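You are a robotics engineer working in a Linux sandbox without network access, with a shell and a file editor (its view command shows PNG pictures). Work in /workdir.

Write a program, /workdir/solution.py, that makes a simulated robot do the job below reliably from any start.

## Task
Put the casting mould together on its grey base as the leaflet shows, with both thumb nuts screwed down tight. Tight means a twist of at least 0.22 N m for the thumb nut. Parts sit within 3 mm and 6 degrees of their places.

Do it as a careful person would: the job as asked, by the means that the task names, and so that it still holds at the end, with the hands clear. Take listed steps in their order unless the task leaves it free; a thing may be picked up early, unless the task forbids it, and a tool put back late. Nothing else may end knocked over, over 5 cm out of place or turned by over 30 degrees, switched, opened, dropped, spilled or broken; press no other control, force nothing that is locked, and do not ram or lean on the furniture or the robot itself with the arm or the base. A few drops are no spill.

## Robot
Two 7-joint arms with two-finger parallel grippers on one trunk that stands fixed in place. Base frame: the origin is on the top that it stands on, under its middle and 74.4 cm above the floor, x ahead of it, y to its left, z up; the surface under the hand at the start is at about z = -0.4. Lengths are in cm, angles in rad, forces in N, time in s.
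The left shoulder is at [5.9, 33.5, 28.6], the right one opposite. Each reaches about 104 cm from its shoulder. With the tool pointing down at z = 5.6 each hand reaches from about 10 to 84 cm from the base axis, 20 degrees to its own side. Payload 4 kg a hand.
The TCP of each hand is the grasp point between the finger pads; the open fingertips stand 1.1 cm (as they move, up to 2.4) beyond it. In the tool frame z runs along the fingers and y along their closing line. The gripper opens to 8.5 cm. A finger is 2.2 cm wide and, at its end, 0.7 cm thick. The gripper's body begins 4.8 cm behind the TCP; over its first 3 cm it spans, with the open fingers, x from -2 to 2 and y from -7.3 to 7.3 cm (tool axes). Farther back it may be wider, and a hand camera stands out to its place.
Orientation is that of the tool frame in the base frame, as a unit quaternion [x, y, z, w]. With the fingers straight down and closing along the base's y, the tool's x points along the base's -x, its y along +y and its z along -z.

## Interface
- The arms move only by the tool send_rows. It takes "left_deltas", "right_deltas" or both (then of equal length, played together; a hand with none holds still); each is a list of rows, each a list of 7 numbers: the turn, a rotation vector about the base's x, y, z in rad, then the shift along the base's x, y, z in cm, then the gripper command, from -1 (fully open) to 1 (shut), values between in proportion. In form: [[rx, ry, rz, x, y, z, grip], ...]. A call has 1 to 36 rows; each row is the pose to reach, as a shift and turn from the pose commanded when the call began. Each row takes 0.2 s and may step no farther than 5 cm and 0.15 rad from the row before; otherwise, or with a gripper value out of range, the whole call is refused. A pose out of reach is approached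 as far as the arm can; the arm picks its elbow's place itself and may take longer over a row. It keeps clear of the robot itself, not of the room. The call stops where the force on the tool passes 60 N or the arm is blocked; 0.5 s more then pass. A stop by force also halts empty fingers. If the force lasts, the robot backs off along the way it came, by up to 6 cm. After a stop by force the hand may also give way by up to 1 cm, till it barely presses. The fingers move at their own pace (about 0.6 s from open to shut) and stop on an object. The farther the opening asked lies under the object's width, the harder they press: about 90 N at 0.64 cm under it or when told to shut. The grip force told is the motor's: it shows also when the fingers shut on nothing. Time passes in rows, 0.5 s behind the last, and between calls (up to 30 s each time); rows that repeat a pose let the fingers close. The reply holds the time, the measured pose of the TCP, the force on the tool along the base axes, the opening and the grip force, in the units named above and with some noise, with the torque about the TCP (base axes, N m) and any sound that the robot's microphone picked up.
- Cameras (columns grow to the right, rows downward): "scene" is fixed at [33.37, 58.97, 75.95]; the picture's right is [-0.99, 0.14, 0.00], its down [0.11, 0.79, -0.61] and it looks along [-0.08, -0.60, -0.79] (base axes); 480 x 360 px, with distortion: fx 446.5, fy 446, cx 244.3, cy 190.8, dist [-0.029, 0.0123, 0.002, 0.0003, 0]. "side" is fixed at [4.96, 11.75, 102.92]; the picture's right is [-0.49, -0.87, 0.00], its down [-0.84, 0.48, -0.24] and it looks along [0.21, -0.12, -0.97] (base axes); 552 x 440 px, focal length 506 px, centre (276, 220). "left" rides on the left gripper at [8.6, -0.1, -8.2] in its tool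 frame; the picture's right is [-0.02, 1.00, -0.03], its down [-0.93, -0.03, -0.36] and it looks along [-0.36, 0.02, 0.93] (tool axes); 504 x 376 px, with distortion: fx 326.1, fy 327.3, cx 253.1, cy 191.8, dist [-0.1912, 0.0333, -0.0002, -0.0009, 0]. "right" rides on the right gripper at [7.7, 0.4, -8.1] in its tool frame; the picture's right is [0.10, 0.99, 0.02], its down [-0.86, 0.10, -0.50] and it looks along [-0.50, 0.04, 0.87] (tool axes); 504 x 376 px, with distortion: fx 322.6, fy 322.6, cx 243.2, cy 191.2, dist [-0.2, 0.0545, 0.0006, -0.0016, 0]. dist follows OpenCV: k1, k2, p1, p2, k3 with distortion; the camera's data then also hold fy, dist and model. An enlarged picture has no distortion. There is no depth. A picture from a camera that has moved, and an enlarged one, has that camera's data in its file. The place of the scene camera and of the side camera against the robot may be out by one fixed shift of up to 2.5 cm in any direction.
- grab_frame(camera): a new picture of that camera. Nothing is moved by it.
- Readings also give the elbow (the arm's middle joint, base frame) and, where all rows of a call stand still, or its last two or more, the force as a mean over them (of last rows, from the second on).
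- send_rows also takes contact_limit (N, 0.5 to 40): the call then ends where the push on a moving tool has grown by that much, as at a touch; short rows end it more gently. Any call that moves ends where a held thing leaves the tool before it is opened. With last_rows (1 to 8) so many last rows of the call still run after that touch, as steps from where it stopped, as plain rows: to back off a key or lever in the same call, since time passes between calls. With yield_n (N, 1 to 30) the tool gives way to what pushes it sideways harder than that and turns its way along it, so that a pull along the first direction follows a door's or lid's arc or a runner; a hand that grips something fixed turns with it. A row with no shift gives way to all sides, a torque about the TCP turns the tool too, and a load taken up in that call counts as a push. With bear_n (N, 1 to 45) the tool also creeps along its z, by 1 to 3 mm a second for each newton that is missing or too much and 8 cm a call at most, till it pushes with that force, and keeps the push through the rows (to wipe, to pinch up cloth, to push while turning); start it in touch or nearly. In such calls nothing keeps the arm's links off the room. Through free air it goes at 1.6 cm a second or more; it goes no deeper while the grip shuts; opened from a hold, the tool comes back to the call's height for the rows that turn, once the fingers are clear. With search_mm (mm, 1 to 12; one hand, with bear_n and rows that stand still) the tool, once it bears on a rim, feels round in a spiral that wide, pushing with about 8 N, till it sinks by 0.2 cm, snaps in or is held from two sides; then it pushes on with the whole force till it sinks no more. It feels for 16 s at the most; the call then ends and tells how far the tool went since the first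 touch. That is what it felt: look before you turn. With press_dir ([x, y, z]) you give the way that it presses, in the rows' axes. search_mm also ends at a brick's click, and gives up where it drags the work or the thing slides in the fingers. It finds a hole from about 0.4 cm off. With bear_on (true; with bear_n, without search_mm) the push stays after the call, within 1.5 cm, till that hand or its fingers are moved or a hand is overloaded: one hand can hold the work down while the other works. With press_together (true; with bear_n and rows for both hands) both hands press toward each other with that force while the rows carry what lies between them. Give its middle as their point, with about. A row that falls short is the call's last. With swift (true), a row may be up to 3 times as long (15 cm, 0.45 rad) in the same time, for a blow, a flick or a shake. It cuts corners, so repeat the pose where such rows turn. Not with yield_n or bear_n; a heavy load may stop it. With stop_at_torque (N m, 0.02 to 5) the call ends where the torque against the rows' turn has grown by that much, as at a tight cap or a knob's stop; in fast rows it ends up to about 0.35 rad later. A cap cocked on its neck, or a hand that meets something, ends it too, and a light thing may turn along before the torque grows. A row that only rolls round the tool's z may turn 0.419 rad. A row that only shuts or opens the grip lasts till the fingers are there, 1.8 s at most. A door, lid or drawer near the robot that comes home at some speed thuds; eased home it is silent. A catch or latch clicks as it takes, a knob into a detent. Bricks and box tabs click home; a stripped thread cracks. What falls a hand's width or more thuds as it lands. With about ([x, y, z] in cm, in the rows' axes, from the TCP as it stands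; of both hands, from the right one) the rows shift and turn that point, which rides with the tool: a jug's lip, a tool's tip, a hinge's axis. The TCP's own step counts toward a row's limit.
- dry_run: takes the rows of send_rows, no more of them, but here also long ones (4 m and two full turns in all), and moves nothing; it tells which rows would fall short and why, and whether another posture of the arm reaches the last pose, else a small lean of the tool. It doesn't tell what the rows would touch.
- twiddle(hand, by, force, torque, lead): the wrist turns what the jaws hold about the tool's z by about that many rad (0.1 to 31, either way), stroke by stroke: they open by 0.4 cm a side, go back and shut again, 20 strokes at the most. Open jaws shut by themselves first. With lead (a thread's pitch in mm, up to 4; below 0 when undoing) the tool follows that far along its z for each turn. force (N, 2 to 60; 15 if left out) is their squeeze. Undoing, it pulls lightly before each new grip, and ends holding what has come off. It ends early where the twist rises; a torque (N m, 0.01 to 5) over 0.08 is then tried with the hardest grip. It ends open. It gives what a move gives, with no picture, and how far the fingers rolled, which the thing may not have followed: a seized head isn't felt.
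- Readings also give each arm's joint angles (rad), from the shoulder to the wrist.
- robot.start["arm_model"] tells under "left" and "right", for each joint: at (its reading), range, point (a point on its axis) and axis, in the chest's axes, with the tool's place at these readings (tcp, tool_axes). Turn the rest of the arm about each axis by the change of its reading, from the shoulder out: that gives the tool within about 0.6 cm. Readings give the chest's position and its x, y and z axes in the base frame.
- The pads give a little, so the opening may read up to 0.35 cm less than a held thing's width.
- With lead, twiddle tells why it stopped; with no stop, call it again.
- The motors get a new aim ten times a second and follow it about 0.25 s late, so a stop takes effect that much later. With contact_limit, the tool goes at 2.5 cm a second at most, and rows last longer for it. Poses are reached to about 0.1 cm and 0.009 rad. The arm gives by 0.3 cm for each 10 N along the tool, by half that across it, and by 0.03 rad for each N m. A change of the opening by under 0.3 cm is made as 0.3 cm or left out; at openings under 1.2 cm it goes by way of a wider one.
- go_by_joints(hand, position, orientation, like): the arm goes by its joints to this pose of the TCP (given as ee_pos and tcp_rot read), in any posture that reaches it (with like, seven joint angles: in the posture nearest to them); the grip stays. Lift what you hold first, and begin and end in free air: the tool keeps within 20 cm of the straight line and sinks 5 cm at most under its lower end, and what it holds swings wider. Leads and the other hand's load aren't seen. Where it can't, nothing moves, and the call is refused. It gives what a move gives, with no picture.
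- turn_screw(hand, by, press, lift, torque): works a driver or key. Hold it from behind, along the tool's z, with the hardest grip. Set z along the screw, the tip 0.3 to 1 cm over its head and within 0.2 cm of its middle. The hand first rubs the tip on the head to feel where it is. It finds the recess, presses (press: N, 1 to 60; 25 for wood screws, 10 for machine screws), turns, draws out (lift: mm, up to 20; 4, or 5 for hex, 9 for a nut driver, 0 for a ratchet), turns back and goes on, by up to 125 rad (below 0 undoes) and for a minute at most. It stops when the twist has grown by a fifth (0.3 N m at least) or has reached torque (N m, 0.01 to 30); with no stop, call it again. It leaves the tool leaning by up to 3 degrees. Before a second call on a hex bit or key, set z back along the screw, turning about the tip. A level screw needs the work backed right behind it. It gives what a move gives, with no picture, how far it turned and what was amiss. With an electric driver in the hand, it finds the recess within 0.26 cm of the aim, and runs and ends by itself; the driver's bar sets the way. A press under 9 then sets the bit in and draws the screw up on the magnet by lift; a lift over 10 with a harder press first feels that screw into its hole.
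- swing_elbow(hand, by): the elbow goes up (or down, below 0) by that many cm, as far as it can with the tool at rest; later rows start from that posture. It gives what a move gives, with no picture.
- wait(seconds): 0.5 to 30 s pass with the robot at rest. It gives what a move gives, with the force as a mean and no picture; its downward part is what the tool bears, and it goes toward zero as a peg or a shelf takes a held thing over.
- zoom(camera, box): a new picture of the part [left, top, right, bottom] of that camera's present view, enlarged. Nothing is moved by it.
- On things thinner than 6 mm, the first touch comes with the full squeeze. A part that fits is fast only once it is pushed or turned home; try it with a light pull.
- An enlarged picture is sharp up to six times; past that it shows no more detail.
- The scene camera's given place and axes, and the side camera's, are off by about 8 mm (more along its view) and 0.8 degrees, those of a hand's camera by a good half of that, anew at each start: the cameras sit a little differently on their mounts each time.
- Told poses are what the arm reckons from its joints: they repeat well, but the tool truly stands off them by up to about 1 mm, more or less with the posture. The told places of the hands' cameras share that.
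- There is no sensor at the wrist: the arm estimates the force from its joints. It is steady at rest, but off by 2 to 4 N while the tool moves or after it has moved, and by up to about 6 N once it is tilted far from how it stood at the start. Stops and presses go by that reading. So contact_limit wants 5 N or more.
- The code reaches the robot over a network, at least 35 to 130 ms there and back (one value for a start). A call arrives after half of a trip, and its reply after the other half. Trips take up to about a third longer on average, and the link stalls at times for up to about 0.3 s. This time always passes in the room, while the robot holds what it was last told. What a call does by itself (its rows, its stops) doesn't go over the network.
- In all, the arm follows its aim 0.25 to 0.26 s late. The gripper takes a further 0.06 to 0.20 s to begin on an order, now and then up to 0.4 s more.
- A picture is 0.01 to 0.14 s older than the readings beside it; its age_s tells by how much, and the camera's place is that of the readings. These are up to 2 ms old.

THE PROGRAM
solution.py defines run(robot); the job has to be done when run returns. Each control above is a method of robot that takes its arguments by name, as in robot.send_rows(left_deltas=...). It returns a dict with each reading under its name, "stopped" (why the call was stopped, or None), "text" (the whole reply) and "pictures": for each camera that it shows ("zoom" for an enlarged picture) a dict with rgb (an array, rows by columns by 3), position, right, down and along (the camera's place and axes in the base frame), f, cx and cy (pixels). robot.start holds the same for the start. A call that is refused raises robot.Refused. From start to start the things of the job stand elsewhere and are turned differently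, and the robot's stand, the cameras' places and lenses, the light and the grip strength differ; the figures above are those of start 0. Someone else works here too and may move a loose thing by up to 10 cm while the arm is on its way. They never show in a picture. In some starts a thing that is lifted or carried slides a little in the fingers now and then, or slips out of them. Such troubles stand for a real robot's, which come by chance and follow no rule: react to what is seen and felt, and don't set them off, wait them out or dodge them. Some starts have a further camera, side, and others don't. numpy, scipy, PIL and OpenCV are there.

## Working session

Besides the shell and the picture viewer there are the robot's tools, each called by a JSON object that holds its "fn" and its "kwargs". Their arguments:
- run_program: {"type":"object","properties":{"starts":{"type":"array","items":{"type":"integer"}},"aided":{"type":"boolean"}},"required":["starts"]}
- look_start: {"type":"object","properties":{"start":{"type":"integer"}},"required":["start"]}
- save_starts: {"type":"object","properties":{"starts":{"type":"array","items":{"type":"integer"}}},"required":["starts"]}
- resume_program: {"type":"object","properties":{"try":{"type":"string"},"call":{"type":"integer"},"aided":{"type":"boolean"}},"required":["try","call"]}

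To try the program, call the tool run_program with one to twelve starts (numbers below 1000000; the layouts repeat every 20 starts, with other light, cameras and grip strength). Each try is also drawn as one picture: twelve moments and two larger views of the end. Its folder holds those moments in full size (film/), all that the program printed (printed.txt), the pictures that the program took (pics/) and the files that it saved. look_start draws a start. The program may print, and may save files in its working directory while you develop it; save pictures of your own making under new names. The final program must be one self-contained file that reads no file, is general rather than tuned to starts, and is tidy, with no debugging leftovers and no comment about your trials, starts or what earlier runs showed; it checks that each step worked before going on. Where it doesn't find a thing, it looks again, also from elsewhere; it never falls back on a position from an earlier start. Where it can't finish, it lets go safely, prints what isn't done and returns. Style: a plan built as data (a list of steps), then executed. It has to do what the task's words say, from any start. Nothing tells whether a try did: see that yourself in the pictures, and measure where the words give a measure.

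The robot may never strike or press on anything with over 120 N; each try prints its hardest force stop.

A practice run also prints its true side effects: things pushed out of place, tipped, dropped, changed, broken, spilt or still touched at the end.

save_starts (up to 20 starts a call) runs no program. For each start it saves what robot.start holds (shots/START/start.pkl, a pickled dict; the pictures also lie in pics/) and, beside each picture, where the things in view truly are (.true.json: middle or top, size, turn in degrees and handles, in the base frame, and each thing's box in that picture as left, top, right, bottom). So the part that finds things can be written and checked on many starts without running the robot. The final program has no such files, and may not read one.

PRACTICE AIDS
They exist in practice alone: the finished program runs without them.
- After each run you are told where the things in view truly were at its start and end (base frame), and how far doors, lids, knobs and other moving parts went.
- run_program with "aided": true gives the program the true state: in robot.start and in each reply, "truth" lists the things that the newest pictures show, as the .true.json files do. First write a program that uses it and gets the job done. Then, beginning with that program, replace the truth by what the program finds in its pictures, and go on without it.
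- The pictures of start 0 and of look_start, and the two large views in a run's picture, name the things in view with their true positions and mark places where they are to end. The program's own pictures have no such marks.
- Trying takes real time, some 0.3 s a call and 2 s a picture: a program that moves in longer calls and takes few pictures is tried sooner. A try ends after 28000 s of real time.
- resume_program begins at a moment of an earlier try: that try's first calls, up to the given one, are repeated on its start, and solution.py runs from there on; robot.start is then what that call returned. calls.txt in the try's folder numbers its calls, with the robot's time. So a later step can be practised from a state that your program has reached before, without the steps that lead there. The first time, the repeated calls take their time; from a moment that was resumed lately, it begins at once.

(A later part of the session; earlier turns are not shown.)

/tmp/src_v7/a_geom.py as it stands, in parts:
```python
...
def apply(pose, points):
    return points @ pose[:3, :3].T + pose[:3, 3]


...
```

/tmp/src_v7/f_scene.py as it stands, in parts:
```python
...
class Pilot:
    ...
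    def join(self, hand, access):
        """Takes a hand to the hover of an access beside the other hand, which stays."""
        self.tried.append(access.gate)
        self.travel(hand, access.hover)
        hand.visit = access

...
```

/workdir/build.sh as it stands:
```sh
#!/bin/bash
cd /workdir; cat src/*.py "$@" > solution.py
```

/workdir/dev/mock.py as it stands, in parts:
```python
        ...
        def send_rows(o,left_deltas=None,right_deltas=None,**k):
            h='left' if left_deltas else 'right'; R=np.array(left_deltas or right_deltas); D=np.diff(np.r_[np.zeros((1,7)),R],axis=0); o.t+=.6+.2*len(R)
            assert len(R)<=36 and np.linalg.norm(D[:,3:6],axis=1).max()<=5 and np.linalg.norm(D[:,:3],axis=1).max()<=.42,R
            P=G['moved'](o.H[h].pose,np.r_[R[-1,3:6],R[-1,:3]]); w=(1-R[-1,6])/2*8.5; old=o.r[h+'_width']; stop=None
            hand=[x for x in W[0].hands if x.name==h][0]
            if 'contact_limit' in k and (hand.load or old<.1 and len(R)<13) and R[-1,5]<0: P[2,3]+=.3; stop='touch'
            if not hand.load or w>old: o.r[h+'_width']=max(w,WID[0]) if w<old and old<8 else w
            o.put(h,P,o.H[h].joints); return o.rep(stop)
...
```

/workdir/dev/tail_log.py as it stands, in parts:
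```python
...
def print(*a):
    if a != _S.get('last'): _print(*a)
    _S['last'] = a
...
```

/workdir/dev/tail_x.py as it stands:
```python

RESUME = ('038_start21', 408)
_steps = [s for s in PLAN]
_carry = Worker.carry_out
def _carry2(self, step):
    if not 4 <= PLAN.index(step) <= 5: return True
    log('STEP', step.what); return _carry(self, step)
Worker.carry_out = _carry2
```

View /workdir/v/nuts40.png

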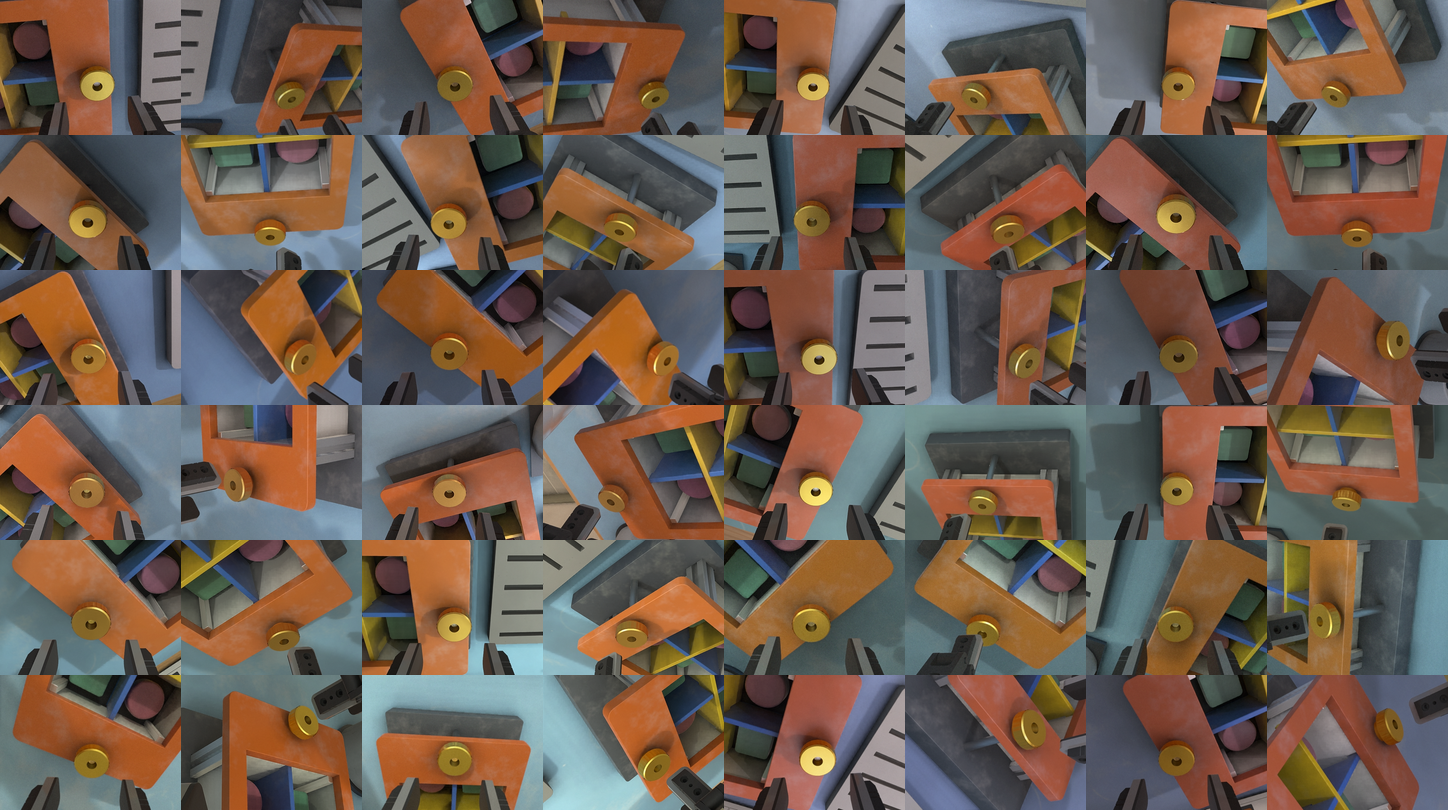

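```bash
cd /workdir && cat > /tmp/strokes.py <<'E'
import sys
for s in (41,40,43,44,46,45,50,51,52,55,59,74):
    C=[l.split() for l in open(f'runs/040_start{s}/calls.txt') if l[0].isdigit()]
    C=[(int(c[0]),float(c[1]),c[3]) for c in C]
    i0=max(i for i,c in enumerate(C) if c[2]=='twiddle')
    out=[];n=0
    for p,c in zip(C[i0:],C[i0+1:]):
        dt=c[1]-p[1]
        if c[2]=='send_rows' and dt<1.17: n+=1; continue
        if n>=3: out.append(str(n))
        n=0
        if c[2]=='go_by_joints' and out and not out[-1].startswith('|'): out.append('|%d|'%c[0])
    print(s,'last twiddle',C[i0][0],' '.join(out),'end',C[-1][0])
E
python3 /tmp/strokes.py; cat dev/res.sh; cat dev/tail_r.py; cat dev/tail_log.py; cat dev/ripple.py
```

```text
41 last twiddle 534 8 |568| 16 16 4 |635| 17 7 |685| end 699
40 last twiddle 701 13 |740| 14 16 11 |815| 6 |839| end 852
43 last twiddle 604 12 |640| 14 |673| 8 |699| end 712
44 last twiddle 549 15 |592| 11 |622| 5 |646| end 659
46 last twiddle 556 17 |604| 11 |633| 4 |657| end 671
45 last twiddle 535 17 16 16 |623| 17 17 13 |701| 16 16 16 |782| end 795
50 last twiddle 553 17 8 |606| 16 16 12 |681| 8 |709| end 725
51 last twiddle 639 16 16 14 12 |745| 16 7 |793| 16 16 16 13 |894| end 906
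52 last twiddle 790 13 |827| 14 |860| 4 |883| end 896
55 last twiddle 757 15 |795| 16 16 14 |876| 3 |902| end 915
59 last twiddle 580 15 |619| 17 16 7 |687| 5 |709| end 722
74 last twiddle 565 14 |605| 16 16 6 |675| 6 |699| end 712
#!/bin/sh
# res.sh run call first_step
sed "s/RUN/$1/; s/CALL/$2/; s/FIRST/$3/; s/LAST/${4:-99}/" /workdir/dev/tail_r.py > /workdir/dev/tail_x.py; cd /workdir; ./build.sh dev/tail_log.py dev/tail_x.py

RESUME = ('RUN', CALL)
_steps = [s for s in PLAN]
_carry = Worker.carry_out
def _carry2(self, step):
    if not FIRST <= PLAN.index(step) <= LAST: return True
    log('STEP', step.what); return _carry(self, step)
Worker.carry_out = _carry2


# ======== DEV ONLY
import pickle, traceback, sys, os, time
np.set_printoptions(suppress=True, linewidth=200, precision=3)
_S = dict(n=0, t=0.0, k=0, W=None, keep=[])
def log(*a): open('log.txt', 'a').write('%d %.0f ' % (_S['n'], _S['t']) + ' '.join(map(str, a)) + '\n')
def f2(v, d=2): return ','.join(('%.' + str(d) + 'f') % x for x in np.ravel(v))
_call = Hand.call
def _logged(self, control, **a):
    _S['n'] += 1
    if _S['t'] > 4500 + _S.setdefault('t0', _S['t']): raise RuntimeError('cap')
    try: r = _call(self, control, **a)
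    except Exception as e:
        log('RAISED', control, f2(self.pose[:3, 3]), 'w %.2f' % self.opening); raise
    _S['t'] = r.get('t', _S['t']); _S['stopped'] = r['stopped']
    if control == 'zoom' and 'truth' in r: _S['truths'] = _S.get('truths', [])[-2:] + [r['truth']]
    if control == 'zoom': _S['z'] = _S.get('z', -1) + 1; return r
    o = {k: v for k, v in a.items() if k not in ('hand', 'position', 'orientation', 'like') and 'deltas' not in k}
    rows = a.get(self.name + '_deltas')
    extra = [l for l in r['text'].split('\n') if not l.startswith(('left_', 'right_', 't:', 'chest')) and l.strip()]
    log(' ', self.name[0].upper(), control[:5], ('%dx %s' % (len(rows), f2(rows[-1][3:6]))) if rows else '', o or '', '->', f2(self.pose[:3, 3]),
        'F', f2(self.read('contact_force'), 0), 'w %.2f g %.0f' % (self.opening, self.read('grasp_force')),
        ('q ' + f2(self.joints) + ' dq %.2f' % np.abs(self.joints - a['like']).max()) if 'like' in a else '', 'T ' + f2(self.read('ft_torque')) if o else '', ' | '.join(extra)[:700])
    return r
Hand.call = _logged
def _overlay(shape, pose, p, others, text, pre='o'):
    t = Trace(shape, pose, p, others, pose); im = np.ascontiguousarray(p.raw.copy())
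    for u, w in zip(t.pixels, t.weights): cv2.circle(im, tuple((u * 16).astype(int)), 14, (255, 0, 0) if w == 1 else (0, 255, 0), -1, cv2.LINE_AA, 4)
    cv2.putText(im, text, (4, 18), 0, .6, (255, 255, 0), 2)
    _S['k'] += 1; cv2.imwrite(pre + '%04d_%03d.jpg' % (_S['n'], _S['k']), im[..., ::-1], [1, 85])
_pinit = Picture.__init__
def _pinit2(self, *a, **k): _pinit(self, *a, **k); self.z = _S.get('z', -1)
Picture.__init__ = _pinit2
_winit = Worker.__init__
RESUME = None
def _winit2(self, robot):
    _S['W'] = self
    if RESUME:
        class R: start = pickle.load(open('/workdir/runs/%s/start.pkl' % RESUME[0], 'rb'))
        _winit(self, R); _restore(self, pickle.load(open('/workdir/runs/%s/snap_%d.pkl' % RESUME, 'rb'))); _S['n'] = RESUME[1]; self.eyes.survey = lambda: None
        for h in self.hands: h.robot = robot
    else: R = robot; _winit(self, robot)
    pickle.dump(dict(R.start), open('start.pkl', 'wb'))
Worker.__init__ = _winit2
_fit = fit
def fit(shape, pose, pictures, slack, others=(), pivot=None):
    f = _fit(shape, pose, pictures, slack, others, pivot); fr = sys._getframe(1)
    if fr.f_code.co_name == 'refit': fr = fr.f_back
    fn = fr.f_code.co_name
    if fn in ('spot', 'spot_base', '<listcomp>', 'calibrate', 'tumble', 'snap', '__init__', '<genexpr>'): return f
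    sc = _S['W'].scene; name = next((k.name for k, s in sc.shapes.items() if s is shape), 'M').split()[-1]
    d = difference(pose, f.pose); R = pivot[:3, :3] if fn == 'check_held' and pivot is not None else np.eye(3) if name == 'M' else pose[:3, :3]
    log('fit', fn.replace('mould_pictures', pictures[0].hand.name[0]), name, '%.2f/%.2f' % (f.support, f.share), 'd', f2(d[:3] @ R * 100, 0), f2(d[3:] @ R * 1000, 0))
    for p in pictures: _overlay(shape, f.pose, p, others, '%d %s %.2f' % (_S['n'], name, f.support))
    _S['keep'].append(dict(n=_S['n'], name=next((k.name for k, s in sc.shapes.items() if s is shape), 'M'), fn=fn, prior=pose, pose=f.pose, slack=slack, pivot=pivot, others=[tuple(b) for b in others], scale=sc.scale, support=f.support,
        pics=[dict(z=p.z, cam=p.pose, told=p.told, focal=p.focal, centre=p.centre, fingers=[tuple(b) for b in p.fingers], balance=p.hand.balance, tool=p.hand.tool_in(p)) for p in pictures]))
    return f
_sink = Hand.sink
def _sink2(self, goal, *a, **k):
    r = _sink(self, goal, *a, **k); log('SINK', f2(difference(goal, self.pose)[:3] * 100, 0), 'stop' if _S['stopped'] else '', 'F', f2(self.read('contact_force'), 0)); return r
Hand.sink = _sink2
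def _gs(g): return 'none' if not g else '%s cost %.2f (%.2f) tilt %.0f w %.1f from %s' % (g.hand.name, g.cost, g.access.cost, np.degrees(np.arccos(np.clip(-g.grip[2, 2], -1, 1))), g.width, f2(g.access.place[:3, 3], 1))
def _wrap(cls, name, text):
    old = getattr(cls, name)
    def new(self, *a, **k):
        t = time.process_time(); r = old(self, *a, **k); log(text(self, r, *a), 'cpu %.1f' % (time.process_time() - t)); return r
    setattr(cls, name, new)
def _ps(P): return 'none' if P is None else f2(P[:3, 3]) + ' up ' + f2(P[2, :3])
_wrap(Pilot, 'grasp', lambda s, g, parts, *a: 'GRASP %s %s' % (parts[0].kind.name, _gs(g)))
_wrap(Pilot, 'salvage', lambda s, g, parts, *a: 'SALVAGE %s %s' % (parts[0].kind.name, _gs(g)))
_wrap(Pilot, 'team', lambda s, t, *a: 'TEAM ' + ('%s %.1f brace %s' % (_gs(t.grasp), t.cost, t.brace and f2(t.brace.place[:3, 3], 1)) if t else 'none'))
_wrap(Worker, 'stroke', lambda s, r, g, tw: 'STROKE %s n %d mean %.2f: %s' % (r, len(tw), np.mean(tw[-16:] or 0), f2(np.array(tw[-16:]) * 10, 0)))
_wrap(Pilot, 'put', lambda s, r, *a: 'PUT ' + ('%.2f %s' % (r.cost, f2(r.place[:3, 3], 1)) if r else 'none'))
_wrap(Pilot, 'meeting', lambda s, r, *a: 'MEET ' + ('%.2f %s' % (r.cost, _gs(r.take)) if r else 'none'))
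_wrap(Pilot, 'shove', lambda s, r, *a: 'SHOVE ' + ('%.2f %s %s way %s' % (r.cost, r.hand.name, f2(r.access.place[:3, 3], 1), f2(r.way[:2])) if r else 'none'))
_wrap(Eyes, 'confirm', lambda s, r, *a: 'CONFIRM %s' % _ps(r))
_wrap(Eyes, 'find_again', lambda s, r, ps: 'AGAIN %s %s %s yaw %.2f' % (ps[0] is s.scene.base, bool(r), f2(ps[0].pose[:2, 3]), yaw_of(ps[0].pose)))
_wrap(Eyes, 'spot_rack', lambda s, r, *a: 'RACK off %s' % f2(s.scene.rack.pose[:2, 3] - np.mean([p.pose[:2, 3] for p in s.scene.parts if p.kind.plate], 0)))
_wrap(Worker, 'put_aside', lambda *a: 'ASIDE')
_wrap(Eyes, 'check_nut', lambda s, r, *a: 'NUTGAP %.3f' % r)
def _pd(p): return dict(z=p.z, cam=p.pose, told=p.told, focal=p.focal, centre=p.centre, fingers=[tuple(b) for b in p.fingers], balance=p.hand.balance, tool=p.hand.tool_in(p))
_leads = Eyes.leads
def _leads2(self, part, backdrops, guesses):
    t = time.process_time(); r = _leads(self, part, backdrops, guesses)
    if not backdrops: return r
    pickle.dump(dict(state=_state(), part=self.scene.parts.index(part), place=backdrops[0].place, pics=[_pd(b.picture) for b in backdrops], guesses=guesses, result=[tuple(l) for l in r], truth=sum(_S.get('truths', []), [])), open('views_%d.pkl' % _S['n'], 'wb'))
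    log('LEADS', part.kind.name, f2(backdrops[0].place[:2], 0) + ':', *(('%.2f' % r[0].merit, f2(r[0].pose[:3, 3], 0)) if r else ()), 'cpu %.1f' % (time.process_time() - t))
    if r and guesses:
        for b in backdrops: _overlay(part.shape, r[0].pose, b.picture, b.solids, '%d confirm %.2f' % (_S['n'], r[0].merit), 'c')
    return r
Eyes.leads = _leads2
def _state():
    w = _S['W']; sc = w.scene
    return dict(hands=[dict(correction=h.correction, balance=h.balance, hold=h.hold, width=h.width, asked=h.asked, load=h.load and sc.parts.index(h.load) + 1) for h in w.hands], readings={k: v for k, v in w.hands[0].readings.items() if k.startswith(HANDS)},
        table=sc.table, scale=sc.scale, base=sc.base.pose, lost=sc.base.astray, mat=_S.get('mat'), rack=sc.rack.pose, parts=[(p.kind.name, p.pose, p.seat, p.astray) for p in sc.parts])
def _restore(w, S):
    sc = w.scene; sc.table, sc.scale = S['table'], S['scale']; sc.furnish(*S['mat'])
    if 'slots' in S: a,b=max(itertools.combinations(S['slots'],2),key=lambda p:distance(*p)); x,y=difference(a,b)[:2]; S['rack']=shift(a[0,3]+x/2,a[1,3]+y/2,sc.table)@turn(np.arctan2(-x,y)*Z)
    sc.rack = Part(None, Shape(*rack_model(), sc.scale), S['rack'])
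    sc.base = Part(None, Shape(*base_model(), sc.scale), S['base'], None, S['lost']); sc.shapes = {kind: Shape(*kind.model(), sc.scale) for kind in KINDS}; K = {k.name: k for k in KINDS}
    sc.parts = [Part(K[n], sc.shapes[K[n]], *rest) for n, *rest in S['parts']]
    for h, d in zip(w.hands, S['hands']):
        h.__dict__.update(d); h.load = sc.parts[d['load'] - 1] if d['load'] else None; h.readings.update(S['readings']); h.aim = h.pose
_stock = Worker.take_stock
def _stock2(self, kind):
    pickle.dump(_state(), open('snap_%d.pkl' % _S['n'], 'wb')); _stock(self, kind)
Worker.take_stock = _stock2
_route = Pilot.route
def _route2(self, *a):
    t = time.process_time(); r = _route(self, *a)
    if r: log('ROUTE', len(r), 'cpu %.1f' % (time.process_time() - t))
    return r
Pilot.route = _route2
_spot = Eyes.spot
def _spot2(self, kind, stops, *a, **k):
    t = time.process_time(); r = _spot(self, kind, stops, *a, **k)
    log('SPOT', kind.name, [f2(p.pose[:3, 3], 1) for p in self.scene.loose(kind)], 'k %.4f table %.2f cpu %.1f' % (self.scene.scale, self.scene.table, time.process_time() - t)); return r
Eyes.spot = _spot2
_furnish = Scene.furnish
def _furnish2(self, *a):
    if np.isscalar(a[2][0]): a = (*a[:2], (shift(*a[2], 0), 43), *a[3:])
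    _furnish(self, *a); _S['mat'] = a; log('FURNISH', f2(a[1], 1), 'leaflet', f2(a[2][0][:2, 3], 1), '%.2f' % yaw_of(a[2][0]), a[2][1], *map(f2, a[3:]))
Scene.furnish = _furnish2
_survey = Eyes.survey
def _survey2(self):
    _survey(self); pickle.dump(dict(mat=_S['mat'], nuts=[p.pose[:2, 3] for p in self.scene.loose(NUT)]), open('layout.pkl', 'wb'))
Eyes.survey = _survey2
_sinit = Setback.__init__
def _sinit2(self, *a): _sinit(self, *a); log('SETBACK', *a)
Setback.__init__ = _sinit2
_print = print
def print(*a):
    if a != _S.get('last'): _print(*a)
    _S['last'] = a
_run = run
def run(robot):
    try: _run(robot)
    except Exception: log(traceback.format_exc()); print('EXC', traceback.format_exc()[-120:])
    pickle.dump(_S['keep'], open('fits.pkl', 'wb')); log('END cpu %.0f' % time.process_time())
import sys,re,glob,numpy as np
for run in sys.argv[1:]:
    L=open(run+'/log.txt',errors='ignore').read().split('\n'); out=[]; g=0
    for i,l in enumerate(L):
        if 'TEAM' in l: out.append('|')
        if 'STROKE' in l:
            w=[(float(m.group(1)),float(m.group(2))) for x in L[i-21:i-3] if (m:=re.search(r'1x .* w (\S+) g (\S+)',x)) and float(m.group(2))>15][-16:]
            t=np.array(l.split(': ')[1].split()[0].split(','),float)/10
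            if len(w)<16 or len(t)<16: out.append('.'); continue
            g=np.median(np.array(w)[:,1]); w=np.array(w)[:,0]; a=np.arange(16)*.05*12; A=np.c_[np.ones(16),a,np.cos(a),np.sin(a)]
            ct,cw=(np.linalg.lstsq(A,v,rcond=None)[0] for v in (t,w))
            out.append('%d/%d/%d'%(100*t.mean(),100*np.hypot(*ct[2:]),1000*np.hypot(*cw[2:])))
    print(run[5:8],run[14:],'g%d'%g,' '.join(out[:14]+['...']*(len(out)>14)))
```

```bash
cd /workdir && md5sum solution.py && awk '$1>=750 && $1<=784' runs/040_start45/calls.txt | tr '\n' ';'; head -3 runs/040_start45/calls.txt
```

```text
b527ff7a9686ed9798fa5a35a714d60c  solution.py
750 1551.4 s send_rows;751 1552.1 s send_rows;752 1553.7 s send_rows;753 1555.6 s send_rows;754 1558.7 s send_rows;755 1558.8 s zoom;756 1558.8 s zoom;757 1562.1 s send_rows;758 1563.7 s send_rows;759 1564.5 s send_rows;760 1565.2 s send_rows;761 1566.0 s send_rows;762 1566.7 s send_rows;763 1567.5 s send_rows;764 1568.2 s send_rows;765 1569.0 s send_rows;766 1569.8 s send_rows;767 1570.6 s send_rows;768 1571.3 s send_rows;769 1572.0 s send_rows;770 1572.8 s send_rows;771 1573.6 s send_rows;772 1574.3 s send_rows;773 1575.1 s send_rows;774 1575.9 s send_rows;775 1577.3 s send_rows;776 1578.4 s send_rows;777 1581.0 s send_rows;778 1581.7 s send_rows;779 1583.5 s send_rows;780 1584.6 s send_rows;781 1585.9 s send_rows;782 1588.8 s go_by_joints;783 1591.8 s go_by_joints;784 1593.7 s send_rows;1 2.0 s go_by_joints
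2 2.0 s zoom
3 2.1 s zoom
```

```bash
cd /workdir && cp solution.py /tmp/solution_final.py && cat > solution.py <<'E'
import numpy as np
from scipy.spatial.transform import Rotation
def run(robot):
    r = robot.start
    h = min(("left", "right"), key=lambda h: abs(r[h + "_width"] - 3.1))
    z = Rotation.from_quat(r[h + "_tcp_rot"]).apply([0, 0, 1])
    print(h, "width", r[h + "_width"], "grip", r[h + "_grasp_force"], "z", z.round(2))
    def go(a, g): return robot.send_rows(**{h + "_deltas": [[0, 0, a, 0, 0, 0, g]]}, about=(1.5 * z).tolist())
    def series(name, a, g, n):
        t = np.array([go(a, g)[h + "_ft_torque"][2] for _ in range(n)])
        print(name, "mean %.2f +- %.2f" % (t.mean(), t.std() / n ** .5), t.round(1).tolist())
    series("tighten", -0.05, 1, 16)
    go(0, -0.1); series("open back", 0.05, -0.1, 16); series("open forth", -0.05, -0.1, 16); series("open back", 0.05, -0.1, 16)
    go(0, 1); series("tighten", -0.05, 1, 16)
    series("undo", 0.05, 1, 16)
E
```

```text
(no output)
```

{"fn": "resume_program", "kwargs": {"try": "040_start45", "call": 758, "aided": true}}

```text
start 45: the program ran to its end; ended at 1639 s after 98 calls; force stops 0; side effects: mo base is still touched; mo nut1 is still touched; picture: runs/041_start45/film.png
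truly, at the start (base frame, cm): mould base middle [22.6, 14.8, 4.6], turned -92.0 degrees; round core middle [37.0, 17.2, 0.9], turned -112.0 degrees; corner post middle [2.1, 9.3, 3.1], turned -34.0 degrees; square core middle [37.3, -3.0, 0.9], turned -172.0 degrees; corner post middle [34.8, 8.3, 3.1], turned 117.0 degrees; square core middle [4.5, -23.5, 0.9], turned 64.0 degrees; corner post middle [34.7, -22.3, 3.1], turned 92.0 degrees; round core middle [38.3, 4.5, 0.9], turned -77.0 degrees; corner post middle [21.2, -32.4, 3.1], turned 64.0 degrees; mould wall middle [19.7, 39.0, 3.3], turned 85.0 degrees; mould wall middle [23.5, 38.7, 3.3], turned 85.0 degrees; mould wall middle [27.4, 38.4, 3.3], turned 85.0 degrees; mould wall middle [31.2, 38.1, 3.3], turned 85.0 degrees; blue divider middle [38.9, 37.5, 3.3], turned -95.0 degrees; yellow divider middle [35.1, 37.8, 3.3], turned -95.0 degrees; pouring collar middle [19.0, -13.5, 0.3], turned -87.0 degrees
truly, at the end (base frame, cm): mould base middle [22.8, 15.1, 4.6], turned -93.0 degrees; round core middle [19.7, 18.5, 3.3], turned -92.0 degrees; corner post middle [15.9, 8.9, 4.1], turned -93.0 degrees; square core middle [19.4, 12.0, 3.3], turned -93.0 degrees; corner post middle [29.0, 8.1, 4.2], turned 87.0 degrees; square core middle [26.3, 18.1, 3.3], turned -93.0 degrees; corner post middle [29.8, 21.2, 4.2], turned 176.0 degrees; round core middle [25.9, 11.6, 3.3], turned -81.0 degrees; corner post middle [16.7, 22.0, 4.1], turned -3.0 degrees; mould wall middle [22.5, 8.5, 4.8], turned -3.0 degrees; mould wall middle [29.4, 14.6, 4.8], turned 87.0 degrees; mould wall middle [16.3, 15.5, 4.8], turned 86.0 degrees; mould wall middle [23.2, 21.7, 4.8], turned 176.0 degrees; blue divider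 middle [22.8, 15.0, 4.8], turned -93.0 degrees; yellow divider middle [22.8, 15.0, 4.8], turned 176.0 degrees; pouring collar middle [22.9, 15.0, 8.0], turned -94.0 degrees
left width 3.15 grip 35.7 z [-0.25 -0.08 -0.97]
tighten mean 0.31 +- 0.04 [0.1, 0.4, 0.5, 0.5, 0.4, 0.3, 0.2, 0.2, 0.2, 0.1, -0.0, 0.2, 0.4, 0.5, 0.5, 0.4]
open back mean -0.09 +- 0.02 [-0.0, 0.0, -0.0, 0.0, -0.1, -0.1, -0.1, -0.1, -0.1, -0.1, -0.2, -0.1, -0.1, -0.1, -0.3, -0.2]
open forth mean -0.02 +- 0.02 [-0.0, -0.0, 0.0, 0.0, 0.0, 0.1, -0.1, -0.0, -0.1, -0.1, -0.0, -0.1, 0.0, -0.0, 0.1, 0.1]
open back mean -0.02 +- 0.01 [0.0, -0.0, -0.0, 0.0, 0.1, -0.0, 0.1, -0.0, -0.0, -0.1, -0.0, -0.1, -0.0, -0.0, -0.0, -0.1]
tighten mean 0.31 +- 0.04 [-0.0, 0.4, 0.5, 0.4, 0.3, 0.4, 0.3, 0.3, 0.3, 0.2, 0.0, 0.2, 0.3, 0.5, 0.6, 0.4]
undo mean -0.35 +- 0.04 [-0.2, -0.2, -0.3, -0.4, -0.7, -0.6, -0.4, -0.3, -0.3, -0.4, -0.2, -0.2, -0.1, -0.2, -0.4, -0.6]
```

```bash
cd /workdir && cp solution.py dev/probe_twist.py && ./build.sh && md5sum solution.py && cmp solution.py runs/040_start41/solution.py && echo "final build restored"
```

```text
b527ff7a9686ed9798fa5a35a714d60c  solution.py
final build restored
```

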